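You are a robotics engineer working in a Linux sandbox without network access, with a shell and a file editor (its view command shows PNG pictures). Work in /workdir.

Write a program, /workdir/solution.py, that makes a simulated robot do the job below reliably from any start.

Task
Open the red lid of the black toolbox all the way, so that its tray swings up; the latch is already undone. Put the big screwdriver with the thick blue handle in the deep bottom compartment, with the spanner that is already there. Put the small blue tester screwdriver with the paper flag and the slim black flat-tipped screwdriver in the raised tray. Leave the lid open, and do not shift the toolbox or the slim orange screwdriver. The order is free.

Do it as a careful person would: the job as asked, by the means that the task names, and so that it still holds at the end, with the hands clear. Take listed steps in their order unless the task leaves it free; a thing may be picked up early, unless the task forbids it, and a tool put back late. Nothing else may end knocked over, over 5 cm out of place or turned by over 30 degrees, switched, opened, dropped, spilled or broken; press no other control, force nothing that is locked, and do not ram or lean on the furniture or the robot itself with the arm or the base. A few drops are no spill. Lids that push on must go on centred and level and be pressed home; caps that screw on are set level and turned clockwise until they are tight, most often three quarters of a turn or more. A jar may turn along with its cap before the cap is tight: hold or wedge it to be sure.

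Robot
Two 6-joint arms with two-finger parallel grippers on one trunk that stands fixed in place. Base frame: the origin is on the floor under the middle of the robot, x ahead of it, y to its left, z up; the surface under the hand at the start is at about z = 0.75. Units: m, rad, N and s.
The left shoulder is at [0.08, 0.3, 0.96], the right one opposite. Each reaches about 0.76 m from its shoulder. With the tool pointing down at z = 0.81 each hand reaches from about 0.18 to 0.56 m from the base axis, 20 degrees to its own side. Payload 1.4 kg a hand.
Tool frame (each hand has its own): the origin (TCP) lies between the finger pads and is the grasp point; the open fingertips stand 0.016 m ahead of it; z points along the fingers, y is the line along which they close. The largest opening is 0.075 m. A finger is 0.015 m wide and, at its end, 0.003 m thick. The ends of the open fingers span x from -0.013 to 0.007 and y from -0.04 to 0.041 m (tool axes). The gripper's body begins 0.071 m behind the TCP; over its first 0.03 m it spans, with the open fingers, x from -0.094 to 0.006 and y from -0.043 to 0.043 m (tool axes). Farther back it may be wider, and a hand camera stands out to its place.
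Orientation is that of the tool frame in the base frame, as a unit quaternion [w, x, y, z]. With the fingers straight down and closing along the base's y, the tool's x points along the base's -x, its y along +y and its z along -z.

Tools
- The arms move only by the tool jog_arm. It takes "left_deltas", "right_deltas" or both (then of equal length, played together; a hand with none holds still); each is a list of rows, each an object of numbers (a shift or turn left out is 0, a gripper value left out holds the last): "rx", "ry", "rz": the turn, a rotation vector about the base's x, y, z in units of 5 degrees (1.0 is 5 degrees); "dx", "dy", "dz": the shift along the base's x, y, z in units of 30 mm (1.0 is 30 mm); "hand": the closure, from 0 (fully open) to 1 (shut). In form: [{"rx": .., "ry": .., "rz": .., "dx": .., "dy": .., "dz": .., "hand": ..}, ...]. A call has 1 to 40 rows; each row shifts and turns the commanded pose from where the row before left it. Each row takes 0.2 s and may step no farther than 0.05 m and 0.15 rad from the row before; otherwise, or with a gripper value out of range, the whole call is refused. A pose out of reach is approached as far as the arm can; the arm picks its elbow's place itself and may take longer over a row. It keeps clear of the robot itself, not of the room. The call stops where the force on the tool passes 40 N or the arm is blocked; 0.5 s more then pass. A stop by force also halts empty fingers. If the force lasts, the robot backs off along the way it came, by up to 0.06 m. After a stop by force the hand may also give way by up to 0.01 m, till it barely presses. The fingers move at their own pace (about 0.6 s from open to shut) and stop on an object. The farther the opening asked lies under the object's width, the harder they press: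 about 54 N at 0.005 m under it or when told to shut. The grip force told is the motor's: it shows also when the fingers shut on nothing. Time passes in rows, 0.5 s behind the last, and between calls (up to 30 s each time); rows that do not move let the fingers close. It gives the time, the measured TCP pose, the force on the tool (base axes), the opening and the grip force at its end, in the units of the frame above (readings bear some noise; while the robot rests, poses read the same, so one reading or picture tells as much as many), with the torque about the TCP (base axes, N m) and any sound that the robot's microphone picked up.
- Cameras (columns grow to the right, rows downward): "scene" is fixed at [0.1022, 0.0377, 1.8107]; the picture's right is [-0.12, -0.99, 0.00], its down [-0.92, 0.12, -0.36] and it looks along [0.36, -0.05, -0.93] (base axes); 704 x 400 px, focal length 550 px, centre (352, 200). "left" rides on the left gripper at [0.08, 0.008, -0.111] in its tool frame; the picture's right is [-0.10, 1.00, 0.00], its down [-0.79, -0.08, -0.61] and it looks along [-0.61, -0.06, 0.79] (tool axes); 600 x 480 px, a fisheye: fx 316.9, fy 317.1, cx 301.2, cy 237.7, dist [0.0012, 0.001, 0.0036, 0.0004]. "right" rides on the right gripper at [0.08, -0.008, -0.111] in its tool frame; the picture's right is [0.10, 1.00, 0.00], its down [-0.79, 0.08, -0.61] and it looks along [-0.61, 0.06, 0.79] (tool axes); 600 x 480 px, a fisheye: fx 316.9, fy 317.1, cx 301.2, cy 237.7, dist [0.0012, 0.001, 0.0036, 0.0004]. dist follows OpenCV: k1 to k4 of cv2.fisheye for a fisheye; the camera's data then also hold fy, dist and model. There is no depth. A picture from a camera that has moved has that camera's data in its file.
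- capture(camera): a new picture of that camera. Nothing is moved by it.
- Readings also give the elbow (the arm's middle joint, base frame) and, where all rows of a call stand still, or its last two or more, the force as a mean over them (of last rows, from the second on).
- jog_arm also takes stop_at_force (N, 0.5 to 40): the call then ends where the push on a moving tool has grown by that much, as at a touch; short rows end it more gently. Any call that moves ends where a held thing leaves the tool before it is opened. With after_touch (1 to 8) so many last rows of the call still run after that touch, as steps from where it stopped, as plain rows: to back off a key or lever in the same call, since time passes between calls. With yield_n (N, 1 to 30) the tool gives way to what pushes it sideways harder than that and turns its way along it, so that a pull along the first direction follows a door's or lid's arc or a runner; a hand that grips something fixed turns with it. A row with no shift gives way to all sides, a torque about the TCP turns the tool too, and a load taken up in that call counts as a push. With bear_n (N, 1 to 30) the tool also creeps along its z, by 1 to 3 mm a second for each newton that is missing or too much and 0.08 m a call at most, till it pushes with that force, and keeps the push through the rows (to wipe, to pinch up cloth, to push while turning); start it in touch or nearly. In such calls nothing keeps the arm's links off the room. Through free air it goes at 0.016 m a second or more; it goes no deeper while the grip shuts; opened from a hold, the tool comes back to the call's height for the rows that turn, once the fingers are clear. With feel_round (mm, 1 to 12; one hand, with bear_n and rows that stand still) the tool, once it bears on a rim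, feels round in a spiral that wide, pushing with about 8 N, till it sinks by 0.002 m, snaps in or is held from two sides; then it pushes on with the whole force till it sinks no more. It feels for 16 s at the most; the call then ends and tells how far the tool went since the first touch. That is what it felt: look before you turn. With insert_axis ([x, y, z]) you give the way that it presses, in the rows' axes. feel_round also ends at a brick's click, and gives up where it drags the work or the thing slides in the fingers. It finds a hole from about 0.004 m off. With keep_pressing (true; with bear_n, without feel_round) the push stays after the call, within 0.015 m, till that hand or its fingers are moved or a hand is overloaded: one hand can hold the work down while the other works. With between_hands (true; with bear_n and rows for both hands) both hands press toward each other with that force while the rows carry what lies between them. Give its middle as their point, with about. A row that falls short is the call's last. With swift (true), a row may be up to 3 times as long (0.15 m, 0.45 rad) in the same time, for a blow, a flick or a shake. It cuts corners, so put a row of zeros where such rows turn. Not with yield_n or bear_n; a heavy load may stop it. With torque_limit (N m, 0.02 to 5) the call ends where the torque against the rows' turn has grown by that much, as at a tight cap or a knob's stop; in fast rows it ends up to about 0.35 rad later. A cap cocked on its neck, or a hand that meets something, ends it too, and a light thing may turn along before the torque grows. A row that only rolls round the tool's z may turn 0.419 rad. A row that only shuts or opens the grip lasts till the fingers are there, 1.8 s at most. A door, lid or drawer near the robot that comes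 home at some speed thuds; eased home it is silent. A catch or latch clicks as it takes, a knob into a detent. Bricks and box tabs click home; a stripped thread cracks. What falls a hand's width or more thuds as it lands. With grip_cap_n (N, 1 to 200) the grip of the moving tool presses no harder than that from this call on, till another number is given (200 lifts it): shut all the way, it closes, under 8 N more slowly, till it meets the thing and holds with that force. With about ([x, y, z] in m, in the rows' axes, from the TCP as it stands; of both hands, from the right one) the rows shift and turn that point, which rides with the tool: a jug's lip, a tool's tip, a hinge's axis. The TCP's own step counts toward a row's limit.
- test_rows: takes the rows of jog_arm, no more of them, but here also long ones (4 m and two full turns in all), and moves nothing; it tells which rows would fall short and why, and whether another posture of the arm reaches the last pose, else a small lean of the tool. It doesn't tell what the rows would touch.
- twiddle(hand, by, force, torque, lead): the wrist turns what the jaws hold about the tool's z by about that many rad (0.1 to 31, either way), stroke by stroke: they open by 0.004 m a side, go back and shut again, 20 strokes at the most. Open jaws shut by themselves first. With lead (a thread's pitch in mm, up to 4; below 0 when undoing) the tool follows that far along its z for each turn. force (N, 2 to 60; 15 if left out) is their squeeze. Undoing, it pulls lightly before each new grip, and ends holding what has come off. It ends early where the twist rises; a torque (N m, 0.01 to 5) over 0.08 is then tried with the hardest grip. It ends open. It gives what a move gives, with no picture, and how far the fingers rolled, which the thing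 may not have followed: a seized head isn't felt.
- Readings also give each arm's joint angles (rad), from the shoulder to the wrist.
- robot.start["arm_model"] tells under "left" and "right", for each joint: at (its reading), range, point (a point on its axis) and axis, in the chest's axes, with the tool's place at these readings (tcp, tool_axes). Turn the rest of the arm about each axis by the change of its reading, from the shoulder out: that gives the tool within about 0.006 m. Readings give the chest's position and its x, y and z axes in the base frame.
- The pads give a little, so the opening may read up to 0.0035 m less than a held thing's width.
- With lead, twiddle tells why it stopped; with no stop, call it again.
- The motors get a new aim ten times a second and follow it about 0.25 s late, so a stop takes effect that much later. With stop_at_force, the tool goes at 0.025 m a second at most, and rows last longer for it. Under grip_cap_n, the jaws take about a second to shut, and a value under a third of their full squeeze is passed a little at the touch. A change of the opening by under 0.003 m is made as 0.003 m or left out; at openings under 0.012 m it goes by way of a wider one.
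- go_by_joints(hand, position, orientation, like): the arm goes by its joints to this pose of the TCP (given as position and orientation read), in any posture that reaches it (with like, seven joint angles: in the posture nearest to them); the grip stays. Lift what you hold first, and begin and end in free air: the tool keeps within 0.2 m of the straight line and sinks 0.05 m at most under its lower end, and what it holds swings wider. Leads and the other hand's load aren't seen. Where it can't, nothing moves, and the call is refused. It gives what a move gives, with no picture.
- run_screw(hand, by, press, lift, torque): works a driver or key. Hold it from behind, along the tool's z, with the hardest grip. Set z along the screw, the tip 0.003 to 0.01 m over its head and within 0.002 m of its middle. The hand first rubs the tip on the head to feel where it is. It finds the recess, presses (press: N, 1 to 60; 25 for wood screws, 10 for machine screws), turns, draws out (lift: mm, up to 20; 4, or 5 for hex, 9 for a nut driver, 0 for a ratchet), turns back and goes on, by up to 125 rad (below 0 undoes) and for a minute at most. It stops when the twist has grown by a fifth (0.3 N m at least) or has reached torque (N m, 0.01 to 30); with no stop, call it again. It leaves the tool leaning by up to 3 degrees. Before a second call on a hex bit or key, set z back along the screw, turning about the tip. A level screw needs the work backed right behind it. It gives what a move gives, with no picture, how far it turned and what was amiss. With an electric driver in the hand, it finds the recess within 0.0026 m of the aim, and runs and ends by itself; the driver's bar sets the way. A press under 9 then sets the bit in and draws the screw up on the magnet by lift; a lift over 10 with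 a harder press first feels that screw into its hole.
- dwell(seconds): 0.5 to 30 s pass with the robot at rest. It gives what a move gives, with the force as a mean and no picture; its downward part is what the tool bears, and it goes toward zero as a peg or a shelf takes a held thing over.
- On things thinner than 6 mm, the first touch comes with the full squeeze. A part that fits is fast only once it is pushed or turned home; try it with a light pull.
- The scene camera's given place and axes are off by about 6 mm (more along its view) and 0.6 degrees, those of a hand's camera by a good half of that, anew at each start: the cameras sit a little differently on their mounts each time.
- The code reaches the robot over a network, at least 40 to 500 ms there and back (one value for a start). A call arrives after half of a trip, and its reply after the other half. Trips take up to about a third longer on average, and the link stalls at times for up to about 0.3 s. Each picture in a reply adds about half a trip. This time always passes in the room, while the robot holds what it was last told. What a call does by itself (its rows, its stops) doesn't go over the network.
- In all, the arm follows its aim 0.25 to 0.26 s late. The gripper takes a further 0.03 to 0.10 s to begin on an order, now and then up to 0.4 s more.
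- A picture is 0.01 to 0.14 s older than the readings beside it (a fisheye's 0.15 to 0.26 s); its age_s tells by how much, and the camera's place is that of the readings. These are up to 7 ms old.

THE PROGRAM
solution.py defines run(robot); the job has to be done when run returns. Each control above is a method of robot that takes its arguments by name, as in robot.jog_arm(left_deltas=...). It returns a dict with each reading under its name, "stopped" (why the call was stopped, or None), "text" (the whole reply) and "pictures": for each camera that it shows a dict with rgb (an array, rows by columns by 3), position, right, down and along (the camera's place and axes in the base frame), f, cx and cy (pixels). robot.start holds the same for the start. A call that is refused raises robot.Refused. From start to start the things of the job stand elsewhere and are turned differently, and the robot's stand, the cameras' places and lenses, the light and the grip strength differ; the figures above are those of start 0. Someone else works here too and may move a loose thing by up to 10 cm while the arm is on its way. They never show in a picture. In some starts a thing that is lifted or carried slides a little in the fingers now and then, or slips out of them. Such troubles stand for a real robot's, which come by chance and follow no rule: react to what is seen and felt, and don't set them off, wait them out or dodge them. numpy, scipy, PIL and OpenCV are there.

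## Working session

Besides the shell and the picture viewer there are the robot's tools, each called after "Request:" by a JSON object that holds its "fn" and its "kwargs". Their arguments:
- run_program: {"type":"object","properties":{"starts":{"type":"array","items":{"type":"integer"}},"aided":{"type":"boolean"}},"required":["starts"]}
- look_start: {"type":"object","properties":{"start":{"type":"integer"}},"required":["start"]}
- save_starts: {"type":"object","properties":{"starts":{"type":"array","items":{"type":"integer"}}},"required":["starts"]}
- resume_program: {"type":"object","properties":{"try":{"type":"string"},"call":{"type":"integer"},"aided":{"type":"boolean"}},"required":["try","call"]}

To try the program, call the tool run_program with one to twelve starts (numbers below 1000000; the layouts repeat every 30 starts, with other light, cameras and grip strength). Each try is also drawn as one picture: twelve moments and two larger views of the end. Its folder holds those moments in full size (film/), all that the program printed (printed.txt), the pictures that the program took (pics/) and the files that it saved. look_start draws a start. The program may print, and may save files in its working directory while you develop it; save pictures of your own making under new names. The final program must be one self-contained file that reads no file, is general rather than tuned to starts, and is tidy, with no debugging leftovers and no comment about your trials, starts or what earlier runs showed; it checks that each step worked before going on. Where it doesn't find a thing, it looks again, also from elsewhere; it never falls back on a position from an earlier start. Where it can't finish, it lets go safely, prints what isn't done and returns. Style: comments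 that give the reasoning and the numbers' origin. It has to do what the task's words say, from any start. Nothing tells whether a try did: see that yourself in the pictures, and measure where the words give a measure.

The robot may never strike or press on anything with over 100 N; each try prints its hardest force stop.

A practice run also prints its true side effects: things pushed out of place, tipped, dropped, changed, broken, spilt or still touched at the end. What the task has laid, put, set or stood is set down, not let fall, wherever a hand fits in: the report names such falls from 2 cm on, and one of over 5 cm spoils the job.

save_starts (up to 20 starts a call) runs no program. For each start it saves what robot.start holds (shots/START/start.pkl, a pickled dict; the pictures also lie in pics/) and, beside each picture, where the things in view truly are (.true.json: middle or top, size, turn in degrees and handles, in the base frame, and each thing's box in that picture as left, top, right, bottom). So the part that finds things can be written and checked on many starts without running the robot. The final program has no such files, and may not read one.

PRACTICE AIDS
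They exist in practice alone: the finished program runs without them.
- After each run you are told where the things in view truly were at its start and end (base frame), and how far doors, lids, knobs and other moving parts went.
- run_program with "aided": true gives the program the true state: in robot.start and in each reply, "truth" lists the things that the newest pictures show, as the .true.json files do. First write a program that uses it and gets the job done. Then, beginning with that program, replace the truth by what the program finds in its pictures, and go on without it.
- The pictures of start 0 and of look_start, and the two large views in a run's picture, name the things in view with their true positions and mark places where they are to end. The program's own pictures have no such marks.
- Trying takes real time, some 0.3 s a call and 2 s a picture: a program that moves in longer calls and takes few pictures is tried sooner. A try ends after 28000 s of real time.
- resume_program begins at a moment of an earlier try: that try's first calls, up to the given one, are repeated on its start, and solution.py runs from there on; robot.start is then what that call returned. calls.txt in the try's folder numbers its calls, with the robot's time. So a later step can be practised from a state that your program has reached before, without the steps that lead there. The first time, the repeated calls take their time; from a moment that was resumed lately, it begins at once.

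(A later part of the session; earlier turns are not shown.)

View /workdir/pics/a.png

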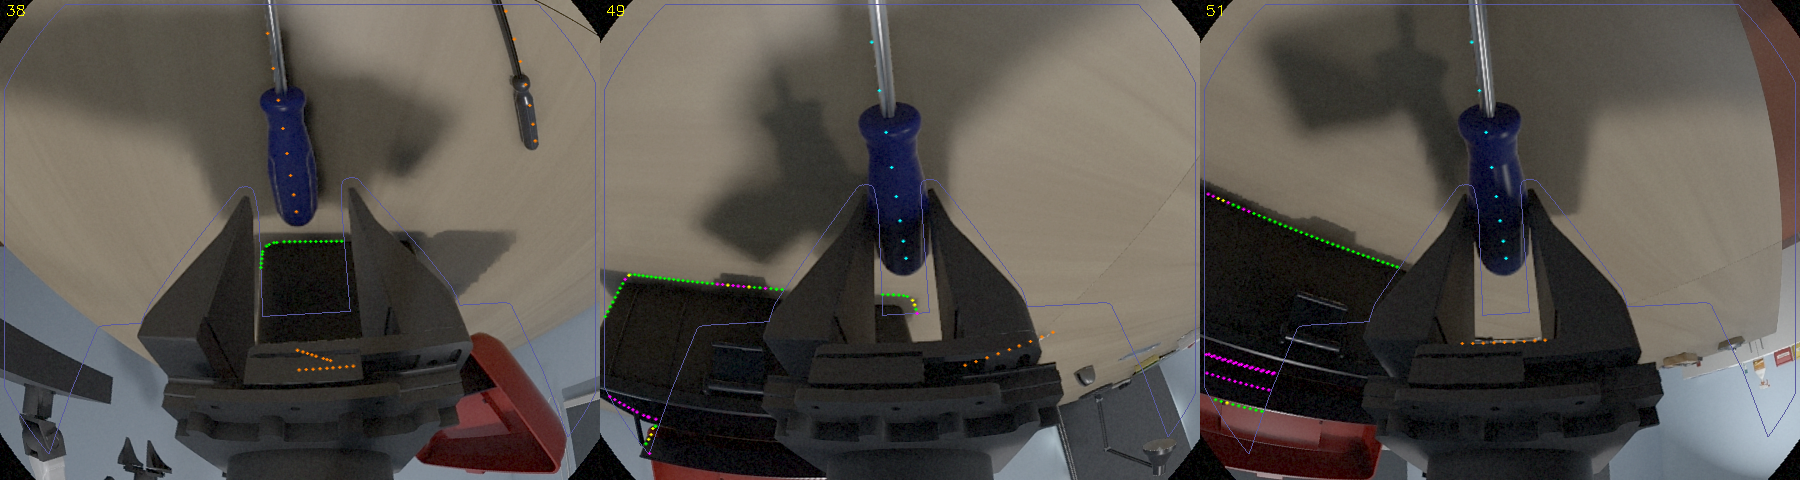

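```bash
cd /workdir; wc -l src/*.py tools/*; cat tools/build.sh; cat src/a_geometry.py
```

```text
   270 src/a_geometry.py
   316 src/b_vision.py
   229 src/c_robot.py
   229 src/d_plan.py
   177 src/e_job.py
    61 tools/ba.py
    49 tools/base.py
    11 tools/build.sh
    30 tools/cal.py
    25 tools/cam.py
    92 tools/dev.py
    24 tools/e1.py
    14 tools/e2.py
    14 tools/e3.py
    37 tools/e4.py
    45 tools/e5.py
    22 tools/e6.py
    27 tools/e7.py
    19 tools/e8.py
    78 tools/fingers.py
   102 tools/fit.py
    67 tools/fit2.py
    30 tools/kin.py
     3 tools/mk.sh
    14 tools/mont.py
    67 tools/over.py
    17 tools/plot.py
    35 tools/shape.py
    42 tools/shape2.py
    33 tools/shape3.py
    15 tools/truth_table.py
  2194 total
#!/bin/bash
# build.sh [dev]: joins the parts into solution.py
cd /workdir
python3 - "$@" <<'P'
import sys,glob
parts=[open(f).read().strip('\n') for f in sorted(glob.glob('src/[a-e]_*.py'))]
s='\n\n\n'.join(parts)+'\n'
open('/tmp/core.py','w').write(s)
for extra in sys.argv[1:]: s+='\n\n'+open(f'tools/{extra}.py').read()
open('solution.py','w').write(s)
P
"""Opens the toolbox and stows three screwdrivers in it.

The arms' readings are off by millimetres and degrees, and the box is so light that a finger drags it. So the box
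itself serves as the calibration target: every picture of it refines one estimate of the box's place and of the arms'
and cameras' errors. Grasps, places and paths are then planned against a model of the box and the hands.

Lengths are in metres and angles in radians, except in tables that are marked as mm.
"""
from dataclasses import dataclass
from itertools import product

import cv2
import numpy as np
from scipy.interpolate import BSpline
from scipy.ndimage import map_coordinates
from scipy.optimize import minimize
from scipy.spatial import ConvexHull
from scipy.spatial.transform import Rotation

MM, DEG = 0.001, np.pi / 180
TABLE = 0.75
UP = np.array([0.0, 0.0, 1.0])


class Setback(Exception):
    """A step did not work out; the job goes on with a fresh look."""


# ---------------------------------------------------------------------------------------------------------- geometry
# These helpers take single values or stacks of them alike.

def turn(axis, angle):
    """Rotation about the x (0), y (1) or z (2) axis."""
    i, j = (axis + 1) % 3, (axis + 2) % 3
    R = np.zeros(np.shape(angle) + (3, 3))
    R[..., axis, axis] = 1
    R[..., i, i] = R[..., j, j] = np.cos(angle)
    R[..., j, i] = np.sin(angle)
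    R[..., i, j] = -np.sin(angle)
    return R


def spin(vector):
    return Rotation.from_rotvec(vector).as_matrix()


def rotvec(R):
    return Rotation.from_matrix(R).as_rotvec()


def apply(R, v):
    return (R @ np.asarray(v)[..., None])[..., 0]


def vec(*parts):
    return np.stack(np.broadcast_arrays(*parts), -1).astype(float)


def norm(v):
    return np.sqrt((v * v).sum(-1))


def unit(v):
    return v / (norm(v)[..., None] + 1e-12)


def over(x):
    return np.maximum(x, 0)


def lowest(cost, low, high, starts, rounds=40):
    """Minimises a cost that takes a stack of parameter rows, from each start. Returns (cost, parameters)."""
    low, span = np.asarray(low, float), np.asarray(high, float) - low
    probe = np.vstack([np.zeros(len(low)), 1e-4 * np.eye(len(low))])

    def with_slope(u):
        c = cost(low + (u + probe) * span)
        return c[0], (c[1:] - c[0]) / 1e-4

    fits = [minimize(with_slope, np.clip((s - low) / (span + 1e-12), 0, 1), jac=True, method='L-BFGS-B',
                     bounds=[(0, 1)] * len(low), options={'maxiter': rounds, 'maxfun': 2 * rounds, 'ftol': 1e-4})
            for s in starts]
    best = min(fits, key=lambda fit: fit.fun)
    return best.fun, low + best.x * span


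def search(cost, low, high, samples=300, keep=3):
    """The same for a cost with several valleys: starts from the best of many random samples."""
    rows = np.random.default_rng(0).uniform(low, high, (samples, len(low)))
    return lowest(cost, low, high, rows[np.argsort(cost(rows))[:keep]])


# -------------------------------------------------------------------------------------------------------- kinematics
# Link lengths and ranges are those of robot.start["arm_model"]. The joints are: swing about the vertical, shoulder
# pitch, elbow (0 is straight), wrist pitch, wrist yaw and tool roll.

SIDES = {'left': 1, 'right': -1}
UPPER_ARM, FOREARM, NECK, KINK = 0.264, 0.2522, 0.074, 0.2402
WRIST = np.array([-0.0443, 0, -0.167])          # where the last two axes cross, in the tool frame
DOWN = np.diag([-1.0, 1.0, -1.0])               # the tool pointing straight down
JOINT_HIGH = np.array([2.0, 2.059, 2.81, 1.536, 1.45, 2.059])
JOINT_LOW = np.array([-2.0, -1.536, 0.0, -1.536, -1.45, -2.059])


def shoulder(side):
    return np.array([0.06, 0.3 * side, 0.96])


def forward(side, q):
    """Tool position and orientation for joint angles, and the places of elbow, wrist pitch and wrist."""
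    a = q[..., 1]
    b = a + q[..., 2]
    c = b + KINK + q[..., 3]
    out = 0.02 + np.cumsum(vec(UPPER_ARM * np.sin(a), FOREARM * np.sin(b), NECK * np.sin(c)), -1)
    up = np.cumsum(vec(UPPER_ARM * np.cos(a), FOREARM * np.cos(b), NECK * np.cos(c)), -1)
    links = shoulder(side) + vec(out * np.cos(q[..., :1]), out * np.sin(q[..., :1]), up)
    R = turn(2, q[..., 0]) @ turn(1, c - np.pi) @ turn(0, q[..., 4]) @ turn(2, q[..., 5]) @ DOWN
    return links[..., 2, :] - R @ WRIST, R, links


def inverse(side, p, R):
    """Joint angles for a tool pose. Out of reach the elbow angle comes out negative, the more so the farther."""
    w = p + R @ WRIST - shoulder(side)
    swing = np.arctan2(w[..., 1], w[..., 0])
    M = turn(2, -swing) @ R @ DOWN
    c = np.pi + np.arctan2(M[..., 0, 2], M[..., 2, 2])
    x = np.hypot(w[..., 0], w[..., 1]) - 0.02 - NECK * np.sin(c)
    z = w[..., 2] - NECK * np.cos(c)
    cos = (x * x + z * z - UPPER_ARM ** 2 - FOREARM ** 2) / (2 * UPPER_ARM * FOREARM)
    elbow = np.arccos(np.clip(cos, -1, 1))
    a = np.arctan2(x, z) - np.arctan2(FOREARM * np.sin(elbow), UPPER_ARM + FOREARM * np.cos(elbow))
    return vec(swing, a, elbow - np.sqrt(2 * over(cos - 1)), c - a - elbow - KINK,
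               -np.arcsin(np.clip(M[..., 1, 2], -1, 1)), np.arctan2(M[..., 1, 0], M[..., 1, 1]))


def spare(q):
    """How far each joint is from its limit. For the elbow this is the reach that is left, 0.1 for each 10 mm."""
    room = np.minimum(q - JOINT_LOW, JOINT_HIGH - q)
    room[..., 2] = np.minimum(0.645 * q[..., 2] * abs(q[..., 2]), JOINT_HIGH[2] - q[..., 2])
    return room


def attitude(heading, pitch=0.0, lean=0.0):
    """The tool over a rod that lies along heading: pitched along the rod, and leaning about it."""
    return turn(2, heading) @ turn(0, lean) @ turn(1, -np.asarray(pitch)) @ DOWN


# ------------------------------------------------------------------------------------------------------------ shapes
# The hand, in mm in the tool frame. The body is as the robot's data sheet gives it. The fingers are wedges, measured
# in the hand cameras' pictures; each row is a section: its z, its far edge in x (the near one is at 7), its thickness.

FULL_OPENING = 0.075
FINGER = np.array([[14.5, -5, 3], [5, -13, 4], [-5, -21, 5], [-16, -28, 8], [-28, -36, 13], [-40, -43, 18],
                   [-52, -52, 22], [-65, -60, 22]]) * MM
TIP_CORNERS = np.array([[7, 0, 14.5], [-5, 0, 14.5]]) * MM
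BODY_BALLS = np.array(
    [[x, y, -84, 16] for x in (-80, -56, -32, -8) for y in (-29, -10, 10, 29)]
    + [[x, y, z, 0] for x in (-94, -61, -27, 6) for y in (-43, 43) for z in (-68, -100)]
    + [[-44, 0, -125, 36], [88, 0, -121, 22]]                           # roll motor and camera
    + [[x, 0, -125, 11] for x in (0, 20, 40, 60)]) * MM                 # the camera's stalk
CAMERA = np.array([88, 0, -121]) * MM
LINK_RADIUS = 0.045


def hand_balls(opening):
    """Rows of (x, y, z, radius) that cover a hand; the fingers come first."""
    fingers = [[x, s * (opening / 2 + thick - MM), z, MM]
               for z, far, thick in FINGER for x in np.linspace(far, 7 * MM, 3) for s in (1, -1)]
    return np.vstack([fingers, BODY_BALLS])


def hand_parts(opening):
    """Corners of the convex parts that the hand's own camera sees: the two fingers and the body."""
    fingers = [[[x, s * (opening / 2 + y), z] for z, far, thick in FINGER for x in (far, 7 * MM) for y in (0, thick)]
               for s in (1, -1)]
    body = [[x, y, z] for x in (-0.094, 0.008) for y in (-0.06, 0.06) for z in (-0.063, -0.15)]
    return [np.array(part) for part in (*fingers, body)]


FINGER_BALLS = 6 * len(FINGER)

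# The toolbox, in mm, measured by fitting pictures taken from several sides. Its frame stands on the table under the
# middle of the shut lid, with x toward the hinge. Blocks are (x0, x1, y0, y1, z0, z1) and mirrored in y.
HINGE = np.array([75, 0, 95]) * MM
LID_RADIUS = 0.145                              # from the hinge to the lid's front face; the catch stands out 8 mm more
LID_OPEN = 120 * DEG
LATCH = [-92, -69, -24, 24, 48, 86]
SHUT_BLOCKS = np.array([[-70, 78, -139, 139, 0, 135], [-78, -70, -17, 17, 95, 103], LATCH]) * MM
OPEN_BLOCKS = np.array([
    [-70, -63, -139, 139, 0, 95], [61, 78, -139, 139, 0, 97], [-70, 78, 126, 139, 0, 95], LATCH,        # walls
    [-63, 61, -126, 126, 0, 4], [-8, 16, -105, 105, 0, 14],                                             # floor, spanner
    [44, 51, -128, 128, 109, 134], [116, 125, -128, 128, 109, 134], [44, 125, 120, 128, 109, 134],      # tray walls
    [47, 120, -126, 126, 109, 112], [20, 60, 126, 136, 80, 122]]) * MM                                  # its floor, links
LID_BLOCKS = np.array([[-64, 64, -132, 132, 124, 135], [-78, -64, -138, 138, 95, 125],                  # as if shut
                       [-70, 70, 131, 138, 95, 125]]) * MM
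# Where a screwdriver's middle may be laid: ranges of x and y, the floor's height, and the most that it may lie askew.
# The tray's left end is kept free for the bits that lie there.
BAYS = {'bottom': ((-0.05, 0.045), (-0.035, 0.04), 0.004, 35 * DEG),
        'tray': ((0.06, 0.106), (-0.04, 0.005), 0.112, 8 * DEG),
        'table': ((-0.22, 0.05), (-0.35, 0.35), 0.0, 180 * DEG)}


class DistanceField:
    """Signed distance to the toolbox, shut or open, tabulated every 2.5 mm out to 80 mm from it."""
    CELL, CORNER, CELLS = 0.0025, np.array([-0.175, 0.0, 0.0]), (182, 89, 128)

    def __init__(self, is_open):
        grid = self.CORNER + self.CELL * np.moveaxis(np.indices(self.CELLS), 0, -1)
        self.table = self.to_blocks(grid, OPEN_BLOCKS if is_open else SHUT_BLOCKS)
        if is_open:
            self.table = np.minimum(self.table, self.to_blocks(HINGE + (grid - HINGE) @ turn(1, LID_OPEN), LID_BLOCKS))

    @staticmethod
    def to_blocks(points, blocks):
        nearest = np.inf
        for block in blocks:
            dx, dy, dz = (np.maximum(block[2 * k] - points[..., k], points[..., k] - block[2 * k + 1]) for k in range(3))
            inside = np.minimum(np.maximum(np.maximum(dx, dy), dz), 0)
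            nearest = np.minimum(nearest, np.sqrt(over(dx) ** 2 + over(dy) ** 2 + over(dz) ** 2) + inside)
        return nearest

    def __call__(self, points):
        cells = (vec(points[..., 0], abs(points[..., 1]), points[..., 2]) - self.CORNER) / self.CELL
        return map_coordinates(self.table, np.moveaxis(cells, -1, 0), order=1, mode='nearest')


class Screwdriver:
    """A screwdriver's shape and, once it has been seen, its place: the middle of its length and its tip's heading."""

    def __init__(self, name, bay, grip, sections):
        """sections: (from, to, radius, colour) in mm along its axis; grip: where on the axis it is taken."""
        self.name, self.bay, self.grip = name, bay, grip * MM
        stations = [(s, radius, colour) for a, b, radius, colour in sections
                    for s in np.arange(a + 4, b, 8.0)]
        self.along = np.array([s[0] for s in stations]) * MM
        self.radius = np.array([s[1] for s in stations]) * MM
        self.colour = np.array([s[2] for s in stations])
        self.thickness = 2 * self.radius.max()
        self.middle = self.heading = None
        self.stowed = False

    def axis(self):
        return turn(2, self.heading)[:, 0]

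    def handle(self):
        return self.middle + self.grip * self.axis()

    def balls(self, middle, axis):
        """Rows of (x, y, z, radius) that cover it when it lies so."""
        points = middle[..., None, :] + self.along[::2, None] * axis[..., None, :]
        return np.concatenate([points, np.broadcast_to(self.radius[::2, None], points.shape[:-1] + (1,))], -1)

    def distance(self, points):
        offset = points - self.middle
        along = np.clip(offset @ self.axis(), self.along[0], self.along[-1])
        return norm(offset - along[..., None] * self.axis()) - np.interp(along, self.along, self.radius)


def screwdrivers():
    """Measured in pictures from above. They are taken by the handle, as near their balance point as it is thick."""
    return [
        Screwdriver('the big blue screwdriver', 'bottom', -38,
                    [(-79, -31, 12.5, 'blue'), (-31, -15, 11, 'blue'), (-15, 9, 9, 'blue'), (9, 79, 2.3, 'metal')]),
        Screwdriver('the slim black screwdriver', 'tray', -26, [(-67, 3, 5.2, 'black'), (3, 67, 1.7, 'metal')]),
        Screwdriver('the blue tester', 'tray', -34,
                    [(-68, -60, 6.5, 'orange'), (-58, -18, 7, 'blue'), (-18, 6, 4.5, 'blue'), (20, 52, 3, 'blue'),
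                     (52, 68, 1.3, 'metal')]),
        Screwdriver('the orange screwdriver', None, -26, [(-68, 2, 5.2, 'orange'), (2, 68, 1.7, 'metal')])]
```

```bash
cd /workdir; cat src/b_vision.py
```

```text
# ------------------------------------------------------------------------------------------------------------ vision

class View:
    """A picture with its lens. eye and axes (rows: right, down, along) say where it was taken from."""

    def __init__(self, picture, arm):
        self.lens, self.arm, self.fits = picture, arm, False
        self.reading = arm and arm.reading()
        self.given = np.array(picture['position']), np.array([picture[k] for k in ('right', 'down', 'along')])
        self.eye, self.axes = self.given
        rgb = cv2.GaussianBlur(picture['rgb'].astype(np.float32), (0, 0), 0.8)
        other = rgb[..., 1:].max(-1)
        self.redness = rgb[..., 0] - 1.25 * other                   # linear, so that an edge lies at its half height
        self.chroma = (rgb[..., 0] - other) / (rgb[..., 0] + 6)     # lid over 0.45, table under 0.3, in sun or shade
        self.grey = rgb.mean(-1)
        self.log = np.log(rgb + 6)                                  # a shadow shifts all three alike; 6 damps the grain
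        self.free = np.zeros(self.grey.shape, np.uint8)             # where neither the robot nor the frame is
        self.free[4:-4, 4:-4] = 1
        if 'dist' in picture:
            rows, columns = np.indices(self.free.shape)
            self.free[np.hypot(columns - picture['cx'], rows - picture['cy']) > 1.05 * picture['f']] = 0

    def project(self, points):
        c, lens = (points - self.eye) @ self.axes.T, self.lens
        off = np.hypot(c[..., 0], c[..., 1]) + 1e-12
        if 'dist' in lens:
            angle = np.arctan2(off, c[..., 2])
            scale = angle * np.polyval([*lens['dist'][::-1], 1], angle ** 2) / off
        else:
            scale = 1 / np.maximum(c[..., 2], 1e-3)
        return vec(lens['cx'] + lens['f'] * scale * c[..., 0], lens['cy'] + lens.get('fy', lens['f']) * scale * c[..., 1])

    @staticmethod
    def sample(image, pixels, order=1):
        at = np.moveaxis(pixels[..., ::-1], -1, 0)
        if image.ndim == 2:
            return map_coordinates(image, at, order=order, mode='nearest')
        return np.stack([map_coordinates(image[..., k], at, order=order, mode='nearest') for k in range(3)], -1)

    def shows(self, pixels):
        return self.sample(self.free, pixels, 0) > 0

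    def hide(self, corners, pad):
        """Marks the convex hull of these points as hidden, with pad pixels round it."""
        steps = np.linspace(0, 1, 5)[:, None, None, None]
        pixels = self.project(corners[:, None] + steps * (corners - corners[:, None])).reshape(-1, 2)
        hull = cv2.convexHull(np.clip(pixels, -3000, 3000).astype(np.int32))
        cv2.fillConvexPoly(self.free, hull, 0)
        cv2.polylines(self.free, [hull], True, 0, 2 * pad + 1)

    def hide_tool(self, tool):
        ends = tool.middle + tool.along[[0, -1], None] * tool.axis()
        self.hide(ends, int(0.6 * tool.thickness * self.lens['f'] / norm(tool.middle - self.eye)) + 1)

    def normals(self, points, tangents, outward):
        """Pixels of points on an outline, and its outward normals there."""
        pixels = self.project(points)
        t = unit(self.project(points + 1e-4 * tangents) - pixels)
        n = vec(t[:, 1], -t[:, 0])
        return pixels, n * np.sign((n * (self.project(points + 1e-4 * outward) - pixels)).sum(-1))[:, None]

    def span(self, points, slack):
        """By how many pixels these points may be off, if the camera is off by slack and by 1 degree for each 5 mm."""
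        return self.lens['f'] * slack * (3.5 + 1 / norm(points - self.eye))

    def seek(self, pixels, normals, reach, red):
        """The clearest edge within reach along each normal: from red to not red, or from dark to lighter."""
        if not len(pixels):
            return pixels, np.zeros(0, bool)
        reach, half = np.clip(reach, 4, 60), 6
        steps = np.arange(-reach.max() - 3, reach.max() + 3.5, 0.5)
        across = np.array([-1.5, 0, 1.5])[:, None, None, None] * vec(normals[:, 1], -normals[:, 0])[:, None]
        lines = pixels[:, None] + steps[:, None] * normals[:, None] + across
        chroma = self.sample(self.chroma, lines).mean(0)
        level = self.sample(self.redness if red else -self.grey, lines).mean(0)
        before, after = level[:, half - 3:-half - 3], level[:, half + 3:3 - half]
        if red:
            clear = (before - after) / 4 * (chroma[:, :-2 * half] > 0.38) * (level[:, 2 * half:] < 0.4 * level[:, :-2 * half])
        else:
            clear = np.log((6 - after) / (6 - before)) / 0.17
        clear *= (chroma[:, 2 * half:] < 0.42) * (abs(steps[half:-half]) <= reach[:, None])
        best, rows = clear.argmax(1), np.arange(len(pixels))
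        # The area under the step places the edge to a fraction of a pixel, however blurred it is.
        step = level[rows[:, None], best[:, None] + np.arange(2 * half + 1)]
        high, low = step[:, :2].mean(1)[:, None], step[:, -2:].mean(1)[:, None]
        area = np.clip((step - low) / np.maximum(high - low, 1e-3), 0, 1).sum(1)
        hits = pixels + (steps[best + half] + (area - half - 0.5) / 2)[:, None] * normals
        return hits, (clear[rows, best] > 1) & (abs(steps[best + half]) < reach - 0.5) & self.shows(hits)


def fit_edges(view, place, edges, guess, covariance, slack):
    """Fits parameters, known beforehand as guess and covariance, so that a model's outline meets the picture's edges.

    place(x) puts the view in the model's frame. edges(slack) gives model points, the pixels found for them, the normals
    there and how many were looked for. Returns x, its covariance, and the number and share of the points that fit.
    """
    x, prior = guess.copy(), np.linalg.inv(covariance)
    for slack in np.geomspace(slack, 0.0008, 7):
        place(x)
        points, hits, normals, sought = edges(slack)
        if len(points) < 10:
            return guess, covariance, 0, 0.0
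        noise = np.hypot(0.7, 0.0005 * view.lens['f'] / norm(points - view.eye))    # the model is good to half a mm
        scale, misses = np.maximum(noise, view.span(points, slack) / 5), []
        for nudge in np.vstack([0 * x, 1e-6 * np.eye(len(x))]):
            place(x + nudge)
            misses.append(((view.project(points) - hits) * normals).sum(-1))
        miss, slope, step = misses[0], (np.array(misses[1:]) - misses[0]).T / 1e-6, 0 * x
        for widen in (3, 2, 1.5, 1, 1, 1):
            # Cauchy weights; neighbouring points share the model's faults, so each counts as three times as noisy.
            weight = 1 / (1 + ((miss + slope @ step) / (scale * widen)) ** 2) / (3 * scale) ** 2
            known = slope.T @ (weight[:, None] * slope) + prior
            step = np.linalg.solve(known, -slope.T @ (weight * miss) - prior @ (x - guess))
        x = x + step
    good = int((abs(miss + slope @ step) < 2 * noise).sum())
    return x, np.linalg.inv(known), good, good / sought


class Solid:
    """A convex part of the toolbox, stacked from rounded rectangles: (half length in x, in y, corner radius, z) in mm."""

    def __init__(self, red, rings, x=0.0, swing=0.0):
        arc = np.arange(4)[:, None] * np.pi / 2 + np.linspace(0, np.pi / 2, 5)
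        sx, sy = np.array([[1], [-1], [-1], [1]]), np.array([[1], [1], [-1], [-1]])
        corners = np.vstack([vec(x + sx * (a - r) + r * np.cos(arc), sy * (b - r) + r * np.sin(arc), z).reshape(-1, 3)
                             for a, b, r, z in rings]) * MM
        corners = HINGE + (corners - HINGE) @ turn(1, swing).T
        hull = ConvexHull(corners)
        edges = [(f, g, *np.delete(hull.simplices[f], k)) for f, others in enumerate(hull.neighbors)
                 for k, g in enumerate(others) if g > f]
        self.red, self.planes, self.corners = red, hull.equations, corners
        self.faces, self.ends = np.array(edges)[:, :2], corners[np.array(edges)[:, 2:]]

    def outline(self, eye, spacing):
        """Points on its outline as seen from eye, spacing radians apart, with their tangents and outward directions."""
        facing = (self.planes[:, :3] @ eye + self.planes[:, 3] > 0)[self.faces]
        a, b = np.moveaxis(self.ends[facing[:, 0] != facing[:, 1]], 1, 0)
        reached = np.r_[0, np.cumsum(norm(unit(a - eye) - unit(b - eye)))]
        at = np.interp(np.arange(spacing / 2, reached[-1], spacing), reached, np.arange(len(reached)))
        a, b = a[at.astype(int)], b[at.astype(int)]
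        outward = unit(np.cross(b - a, a - eye))
        return a + (at % 1)[:, None] * (b - a), unit(b - a), outward * np.sign(outward @ (eye - self.corners.mean(0)))[:, None]

    def covers(self, eye, points):
        """Whether the rays from eye through these points meet it."""
        height, climb = self.planes[:, :3] @ eye + self.planes[:, 3], (points - eye) @ self.planes[:, :3].T
        meets = -height / np.where(abs(climb) < 1e-12, 1e-12, climb)
        return np.where(climb < 0, meets, 0).max(-1) < np.where(climb >= 0, meets, np.inf).min(-1)


def box_solids(is_open):
    """The parts whose outlines show, those that cover others first."""
    lid = Solid(True, [(69.8, 137.9, 13.8, 95), (64.6, 132.7, 10.4, 119.6), (62.6, 130.7, 12.7, 123.9),
                       (56.5, 124.6, 13.3, 132.5)], swing=LID_OPEN * is_open)
    rim = Solid(False, [(69.2, 138.5, 15.1, 85.3), (69.2, 138.5, 15.1, 95)])
    body = Solid(False, [(61.9, 127.2, 15.4, 2.7), (67.3, 135, 15.9, 85.3)])
    tray = Solid(False, [(31, 124, 6, 112), (40, 128.4, 6, 133)], x=85)
    return [tray, rim, body, lid] if is_open else [lid, rim, body]


def paint(solids, eye, points):
    """What the rays through these points should show: 0 background, 1 the red lid, 2 black plastic."""
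    seen = np.zeros(points.shape[:-1], int)
    for solid in solids[::-1]:
        seen[solid.covers(eye, points)] = 1 if solid.red else 2
    return seen


def box_edges(view, solids, slack):
    """The edges that the box should show and those found for them. The view is placed in the box frame."""
    found, sought, pixel = [], 0, 1 / view.lens['f']
    for solid in solids:
        points, tangents, outward = solid.outline(view.eye, (5 if 'dist' in view.lens else 3) * pixel)
        offsets = np.array([-5, -2, 2, 5])[:, None, None] * pixel * norm(points - view.eye)[:, None] * outward
        far_in, inside, outside, far_out = paint(solids, view.eye, points + offsets)
        pixels, normals = view.normals(points, tangents, outward)
        plain = (inside == (1 if solid.red else 2)) & (inside != outside) & (far_out != inside) & view.shows(pixels)
        plain &= (far_out == outside) & (far_in == inside)
        normals[outside == 1] *= -1
        for red in (True, False):
            # Shadows make dark edges too, so a far search trusts only the red ones.
            chosen = plain & (((inside == 1) | (outside == 1)) == red) & (red or slack < 0.01)
            hits, ok = view.seek(pixels[chosen], normals[chosen], view.span(points[chosen], slack), red)
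            found.append((points[chosen][ok], hits[ok], normals[chosen][ok]))
            sought += chosen.sum()
    return (*(np.vstack(part) for part in zip(*found)), sought)


def find_box(view, solids):
    """Roughly the box's x, y and heading in a picture from above, or None: by the red patch as long as the lid."""
    cell = 0.004
    grid = vec(np.arange(0.26, 1.0, cell)[None], np.arange(-0.65, 0.65, cell)[:, None], TABLE + 0.13)
    pixels = view.project(grid)
    red = ((view.sample(view.chroma, pixels) > 0.42) & view.shows(pixels)).astype(np.uint8)
    red = cv2.morphologyEx(red, cv2.MORPH_CLOSE, np.ones((5, 5), np.uint8))
    red = cv2.morphologyEx(red, cv2.MORPH_OPEN, np.ones((5, 5), np.uint8))
    patches = [contour for contour in cv2.findContours(red, cv2.RETR_EXTERNAL, cv2.CHAIN_APPROX_NONE)[0]
               if abs(max(cv2.minAreaRect(contour)[1]) * cell - 0.285) < 0.05]
    if not patches:
        return None
    patch = max(patches, key=cv2.contourArea)
    _, size, angle = cv2.minAreaRect(patch)
    heading = ((angle + 90 * (size[0] > size[1]) + 90) % 180 - 90) * DEG       # the latch is on the robot's side
    centre = grid[cv2.drawContours(0 * red, [patch], 0, 1, -1) > 0].mean(0)
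    near = centre + vec(np.arange(-0.3, 0.3, 0.006)[:, None], np.arange(-0.25, 0.25, 0.006), 0).reshape(-1, 3)
    box, R = np.r_[centre[:2], TABLE], turn(2, heading)
    for _ in range(3):                          # shift the model until its red part lies where the patch does
        box += centre - near[paint(solids, (view.eye - box) @ R, (near - box) @ R) == 1].mean(0)
    return np.r_[box[:2], heading]


# The hand cameras sit up to some millimetres off their given places, which is too much for the 8 mm catch. The outline
# of the open fingers tells where they are. These are that outline's lines for the right hand, in mm in the tool frame,
# each with its outward direction; the left hand is the mirror image.
FINGER_LINES = [([(7, -39.3, 14.5), (7, -43, -10), (7, -57.2, -46)], (0, -1, 0)),
                ([(7, 39.3, 14.5), (7, 43.1, -10), (7, 58.9, -50)], (0, 1, 0)),
                ([(-6.2, -37.5, 15), (-20.3, -37.5, -3), (-41.4, -37.5, -40)], (0, 1, 0)),
                ([(-4, 37.5, 15), (-19.4, 37.5, -3), (-43.8, 37.5, -40)], (0, -1, 0)),
                ([(7, -24, -65.2), (7, -5, -65.2)], (0, 0, 1)), ([(7, 2, -75.3), (7, 18, -75.3)], (0, 0, 1))]


def given_mount(side):
    """A hand camera's place and axes in the tool frame, as the data sheet has them."""
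    return (np.array([0.0804, 0.0079 * side, -0.111]),
            np.array([[-0.0982 * side, 0.9952, 0], [-0.7871, -0.0778 * side, -0.612], [-0.609, -0.06 * side, 0.7909]]))


def find_mount(view, side):
    """The camera's true mount, from a picture of the open fingers, and how many outline points bear it out."""
    rows = []
    for line, outward in FINGER_LINES:
        for a, b in zip(np.array(line), np.array(line[1:])):
            count = int(norm(b - a) / 2)
            rows += [(MM * (a + (b - a) * (k + 0.5) / count), unit(b - a), outward) for k in range(count)]
    points, tangents, outward = np.moveaxis(np.array(rows) * [1, -side, 1], 1, 0)
    eye, axes = given_mount(side)

    def place(x):
        view.eye, view.axes = eye + x[:3], axes @ spin(x[3:]).T

    def edges(slack):
        pixels, normals = view.normals(points, tangents, outward)
        hits, ok = view.seek(pixels, normals, view.span(points, slack), False)
        return points[ok], hits[ok], normals[ok], len(points)

    x, _, good, _ = fit_edges(view, place, edges, np.zeros(6), np.diag(np.repeat([0.005, 0.008], 3) ** 2), 0.005)
    place(x)
    return good, (view.eye, view.axes)


def tint(colour, step):
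    """How strongly a step in log colour, from the background to a thing, speaks for that colour; about 1 if it is."""
    bluer, darker = step[..., 2] - step[..., 0], -step.mean(-1)
    if colour == 'blue':
        return (bluer - 0.15) / 0.6
    if colour == 'orange':
        return -bluer / 0.5
    if colour == 'black':
        return darker / 0.5 - over(bluer - 0.45) / 0.2 - over(-bluer - 0.15) / 0.2
    return abs(darker) / 0.2                    # steel is lighter or darker, as the light falls


def likeness(view, tool, middles, axes):
    """How well the picture shows this screwdriver at each of these places; up to 1.

    Every 8 mm along it, its colour must stand out from both sides, which no shadow's edge or larger thing does.
    Beyond either end it must not.
    """
    past = np.array([0.009, 0.015])
    along = np.r_[tool.along, tool.along[0] - past, tool.along[-1] + past]
    radius, wanted = (np.r_[values, values[[1, 1, -1, -1]]] for values in (tool.radius, tool.colour))
    points = middles[:, None] + along[:, None] * axes[:, None]
    rays = points - view.eye
    pad = np.maximum(0.003, 1.8 * norm(rays) / view.lens['f'])
    lanes = np.stack(np.broadcast_arrays(-radius - pad, radius + pad, -0.6 * radius, 0.6 * radius))
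    pixels = view.project(points + lanes[..., None] * unit(np.cross(axes[:, None], rays)))
    colours, shown = view.sample(view.log, pixels), view.shows(pixels).all(0)
    steps, marks = colours[2:] - colours[:2], np.zeros(shown.shape)
    for colour in set(wanted):
        marks[:, wanted == colour] = np.tanh(over(tint(colour, steps[:, :, wanted == colour])).min(0))
    marks[:, -4:] *= -1
    marks = np.where(shown, marks, np.r_[np.full(len(along) - 4, 0.35), np.zeros(4)])   # hidden parts say little
    weight = np.where(wanted == 'metal', 0.5, 1.0)
    return marks @ weight / weight[:-4].sum()


def spot(view, tool, floor, centre, reach):
    """The best match (likeness, middle, heading) with the handle within reach of centre, on a floor at that height."""
    cell, height = 0.003, floor + tool.thickness / 2
    span = np.arange(-reach, reach, cell)
    grid = vec(centre[0] + span[:, None], centre[1] + span, height)
    pixels = view.project(grid)
    flat = (view.sample(view.log, pixels) * 45).astype(np.uint8)
    stands_out = tint(tool.colour[3], (flat.astype(np.float32) - cv2.medianBlur(flat, 23)) / 45)
    stands_out = cv2.GaussianBlur(stands_out, (0, 0), tool.thickness / cell / 4) * view.shows(pixels)
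    ridge = (stands_out > 0.35) & (stands_out > 0.85 * cv2.dilate(stands_out, np.ones((3, 3), np.uint8)))
    ridge &= np.indices(ridge.shape).sum(0) % 2 == 0
    if not ridge.any():
        return 0.0, None, None
    seeds = grid[ridge][np.argsort(-stands_out[ridge])[:500]]
    rows = np.array([[*seed, heading] for seed in seeds for heading in np.arange(0, 360, 10) * DEG])

    def rate(handles):
        axes = turn(2, handles[:, 3])[..., 0]
        middles = handles[:, :3] - tool.grip * axes
        return likeness(view, tool, middles, axes), middles

    random = np.random.default_rng(0)
    for keep, scatter in ((60, 1.0), (30, 0.7), (12, 0.4), (6, 0.2), (3, 0.1)):
        best = rows[np.argsort(-rate(rows)[0])[:keep]]
        rows = np.vstack([best, np.repeat(best, 1200 // keep, 0)])
        rows[keep:] += scatter * random.normal(size=rows[keep:].shape) * [0.003, 0.003, 0, 3 * DEG]
    scores, middles = rate(rows)
    return scores.max(), middles[scores.argmax()], rows[scores.argmax(), 3]
```

```bash
cd /workdir; cat src/c_robot.py
```

```text
# --------------------------------------------------------------------------------------------------------- the robot

# The joints' errors: a part that stays, and a part that changes with posture and load. Together they give the
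# "some millimetres and 2 to 6 degrees" of the data sheet.
FIXED_ERROR = np.array([15, 15, 20, 30, 30, 30]) * 1e-3
LOOSE_ERROR = np.array([3, 6, 8, 8, 7, 7]) * 1e-3
FRICTION = np.array([3, 32, 5, 4, 5, 4]) * 1e-3         # by how much each joint trails; the shoulder per metre of reach



class Arm:
    """One arm. Its postures are true joint angles: the readings plus the errors that World has estimated."""

    def __init__(self, world, name, slot):
        self.world, self.name, self.side = world, name, SIDES[name]
        self.fixed, self.loose = slice(slot, slot + 6), slice(slot + 6, slot + 12)
        self.mount, self.mount_support = given_mount(self.side), 0
        self.aim = self.read_pose()
        self.tool = self.hold = None                    # what it holds, and how
        self.knows_box = False

    def read(self, key):
        return np.array(self.world.reply[f'{self.name}_{key}'])

    def read_pose(self):
        return self.read('position'), Rotation.from_quat(np.roll(self.read('orientation'), -1)).as_matrix()

    def reading(self):
        return inverse(self.side, *self.read_pose())

    def error(self, x=None):
        x = self.world.x if x is None else x
        return x[self.fixed] + x[self.loose]

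    def posture(self):
        return self.reading() + self.error()

    def pose(self):
        return forward(self.side, self.posture())[:2]

    def joints(self, p, R):
        return inverse(self.side, p, R)

    def opening(self):
        return float(self.read('gripper_width'))

    def balls(self):
        hand = hand_balls(self.opening())
        return hand if self.tool is None else np.vstack([hand, self.tool.balls(*self.hold)])

    def strain(self, q):
        """Cost of a posture: joints near their limits, the camera near the forearm, the wrist near the trunk."""
        room = spare(q - self.error())
        p, R, links = forward(self.side, q)
        camera, forearm = p + R @ CAMERA - links[..., 0, :], links[..., 1, :] - links[..., 0, :]
        apart = norm(camera - np.clip((camera * forearm).sum(-1) / FOREARM ** 2, 0, 1)[..., None] * forearm)
        inward = np.minimum(norm(links[..., 2, :2]), norm((p + R @ CAMERA)[..., :2]))
        return (((over(0.2 - room) / 0.1) ** 2 + (over(0.08 - room) / 0.015) ** 2).sum(-1)
                + (over(0.095 - apart) / 0.005) ** 2 + (over(0.19 - inward) / 0.01) ** 2)

    def calibrate(self, reply):
        support, mount = find_mount(View(reply['pictures'][self.name], self), self.side)
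        if support > self.mount_support:
            self.mount_support, self.mount = support, mount

    def send(self, rows):
        before = self.reading()
        self.world.reply = reply = self.world.robot.jog_arm(**{f'{self.name}_deltas': rows})
        self.world.forget(self, norm(self.reading() - before))
        if reply['stopped']:
            self.aim = self.read_pose()
            raise Setback(f'the {self.name} arm stopped: {reply["stopped"]}')

    def follow(self, postures, free=True):
        """Goes through these postures, a row each. Unless it is free, it may be meeting something on the way."""
        expected, rows = self.reading(), []
        for q in np.array(postures) - self.error():
            # A joint that is to move is aimed ahead by what friction makes it trail. The shoulder's grows with its load.
            friction = FRICTION * [1, UPPER_ARM * np.sin(q[1]) + FOREARM * np.sin(q[1] + q[2]) + 0.05, 1, 1, 1, 1]
            aimed = q + friction * np.clip((q - expected) / 0.002, -1, 1)
            expected = np.clip(expected, aimed - friction, aimed + friction)
            p, R, _ = forward(self.side, aimed)
            step = np.r_[(p - self.aim[0]) / 0.03, rotvec(R @ self.aim[1].T) / (5 * DEG)]
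            parts = int(max(norm(step[:3]), norm(step[3:])) / 1.6) + 1          # a row may have 1.67 and 1.72 units
            rows += parts * [dict(zip(('dx', 'dy', 'dz', 'rx', 'ry', 'rz'), (step / parts).tolist()))]
            self.aim = p, R
        rows.append({'dz': 0.0})                        # time to come to rest, so that a picture shows this pose
        for first in range(0, len(rows), 40):
            self.send(rows[first:first + 40])
        (p, R), (P, Q, _) = self.read_pose(), forward(self.side, expected)
        shift, twist = p - P, rotvec(R @ Q.T)
        if norm(shift) > 0.025 or norm(twist) > 3 * DEG:
            self.aim = p, R                             # the robot goes on from as far as it got
            raise Setback(f'the {self.name} arm did not get where it was sent')
        if free:                                        # part of what is left is sag, and will be there next time too
            self.aim = self.aim[0] + 0.3 * shift, spin(0.3 * twist) @ self.aim[1]

    def slide(self, p, R, pace=0.01, free=True):
        """Goes in a straight line, at pace metres a row."""
        p0, R0 = self.pose()
        twist = rotvec(R @ R0.T)
        share = np.linspace(0, 1, int(max(norm(p - p0), 0.2 * norm(twist)) / pace) + 2)[1:, None]
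        self.follow(self.joints(p0 + share * (p - p0), spin(share * twist) @ R0), free)

    def settle(self, p, R, tolerance=0.0015):
        """Goes there, and corrects what friction leaves. Returns how far off it still is."""
        for _ in range(5):
            if norm(self.pose()[0] - p) < tolerance and norm(rotvec(R @ self.pose()[1].T)) < 1.5 * DEG:
                break
            self.slide(p, R)
        return norm(self.pose()[0] - p)

    def set_opening(self, opening):
        self.send([{'hand': float(np.clip(1 - opening / FULL_OPENING, 0, 1))}])


class World:
    """What is known of the toolbox, the screwdrivers and the robot's own errors.

    x holds the box's x, y and heading, the scene camera's shift and turn, and each arm's joint errors. It is the state
    of a Kalman filter whose measurements are the box's edges in the pictures.
    """

    def __init__(self, robot):
        self.robot, self.reply = robot, robot.start
        self.x = np.zeros(33)
        self.covariance = np.diag(np.r_[0.03, 0.03, 0.1, 0.006, 0.006, 0.01, [0.6 * DEG] * 3,
                                        FIXED_ERROR, LOOSE_ERROR, FIXED_ERROR, LOOSE_ERROR] ** 2)
        self.arms = [Arm(self, 'left', 9), Arm(self, 'right', 21)]
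        self.tools = screwdrivers()
        self.is_open = None                             # until the box has been found
        self.fields = {state: DistanceField(state) for state in (False, True)}
        self.solids = {state: box_solids(state) for state in (False, True)}

    def from_box(self, points):
        return np.r_[self.x[:2], TABLE] + points @ turn(2, self.x[2]).T

    def to_box(self, points):
        return (points - np.r_[self.x[:2], TABLE]) @ turn(2, self.x[2])

    def forget(self, arm, distance):
        """The loose errors that were learnt in one posture fade as the arm leaves it; over 0.7 rad to a third."""
        kept = np.ones(33)
        kept[arm.loose] = np.exp(-distance / 0.7)
        self.x = self.x * kept
        self.covariance = self.covariance * np.outer(kept, kept)
        self.covariance[arm.loose, arm.loose] += np.diag((1 - kept[arm.loose] ** 2) * LOOSE_ERROR ** 2)

    def doubt_box(self, distance):
        """The box may have moved by about this much."""
        self.covariance[:3, :3] += np.diag([1, 1, 16]) * distance ** 2

    def gaps(self, arm, q, balls, ignore=None, grounded=False):
        """The room round each of these balls on the hand, and round the arm. Grounded fingers may touch the floor."""
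        p, R, links = forward(arm.side, q)
        forearm = links[..., :1, :] + np.array([[0.5], [0.75]]) * (links[..., 1:2, :] - links[..., :1, :])
        points = np.concatenate([p[..., None, :] + balls[..., :3] @ np.swapaxes(R, -1, -2), forearm, links[..., 1:, :]], -2)
        radii = np.concatenate([balls[..., 3], np.full(balls.shape[:-2] + (4,), LINK_RADIUS)], -1)
        height = points[..., 2] - TABLE
        if grounded:
            height[..., :FINGER_BALLS] = 1
        room = np.minimum(height, self.fields[self.is_open](self.to_box(points)))
        for tool in self.tools:
            if tool.middle is not None and tool is not ignore and tool is not arm.tool:
                # To brush against one that is already in the box does no harm.
                room = np.minimum(room, tool.distance(points) + 0.006 * tool.stowed)
        return room - radii

    def place(self, view, x, in_box=False):
        """Puts the view where the estimate x has its camera, in the base frame or in the box's."""
        if view.arm is None:
            view.eye, view.axes = view.given[0] + x[3:6], view.given[1] @ spin(x[6:9]).T
        else:
            p, R, _ = forward(view.arm.side, view.reading + view.arm.error(x))
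            view.eye, view.axes = p + R @ view.arm.mount[0], view.arm.mount[1] @ R.T
        if in_box:
            view.eye, view.axes = (view.eye - np.r_[x[:2], TABLE]) @ turn(2, x[2]), view.axes @ turn(2, x[2])

    def capture(self, arm=None):
        """A new picture from that arm's camera, or from the scene camera, with the robot masked out."""
        name = arm.name if arm else 'scene'
        view = View(self.robot.capture(camera=name)['pictures'][name], arm)
        self.place(view, self.x)
        for other in self.arms:
            p, R, links = forward(other.side, other.posture())
            if other is arm:
                for part in hand_parts(arm.opening()):
                    view.hide(p + part @ R.T, 4)
            elif arm is None:
                pad = int(0.06 * view.lens['f'] / norm(view.eye - links[0]))
                for part in ([shoulder(other.side), links[0]], links[:2], [*links[1:], p, p + R @ CAMERA]):
                    view.hide(np.array(part), pad)
        return view

    def fit_box(self, view, guess, is_open):
        slack = 0.025 if view.arm and not view.arm.knows_box else 0.008
        fit = fit_edges(view, lambda x: self.place(view, x, True),
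                        lambda slack: box_edges(view, self.solids[is_open], slack), guess, self.covariance, slack)
        self.place(view, self.x)
        return fit

    def look(self, arm):
        """A picture from the hand. If it shows the box as expected, the estimate is refined by it."""
        view = self.capture(arm)
        x, covariance, good, share = self.fit_box(view, self.x, self.is_open)
        view.fits = good >= 70 and share > 0.5          # a glimpse of one side may be a shadow's edge
        if view.fits:
            self.x, self.covariance = x, covariance
            arm.knows_box = True
            self.place(view, x)
        return view

    def look_from_above(self):
        """A scene picture, in which the box is sought afresh, both shut and open."""
        view, fits = self.capture(), []
        self.doubt_box(0.02)
        for is_open in (False, True):
            box = find_box(view, self.solids[is_open])
            if box is not None:
                fits.append((*self.fit_box(view, np.r_[box, self.x[3:]], is_open), is_open))
        if not fits or max(fit[3] for fit in fits) < 0.5:
            raise Setback('the toolbox was not recognised from above')
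        self.x, self.covariance, _, _, self.is_open = max(fits, key=lambda fit: fit[3])
        self.place(view, self.x)
        return view

    def hide_box(self, view):
        for solid in self.solids[self.is_open]:
            view.hide(self.from_box(solid.corners[::5]), 3)
```

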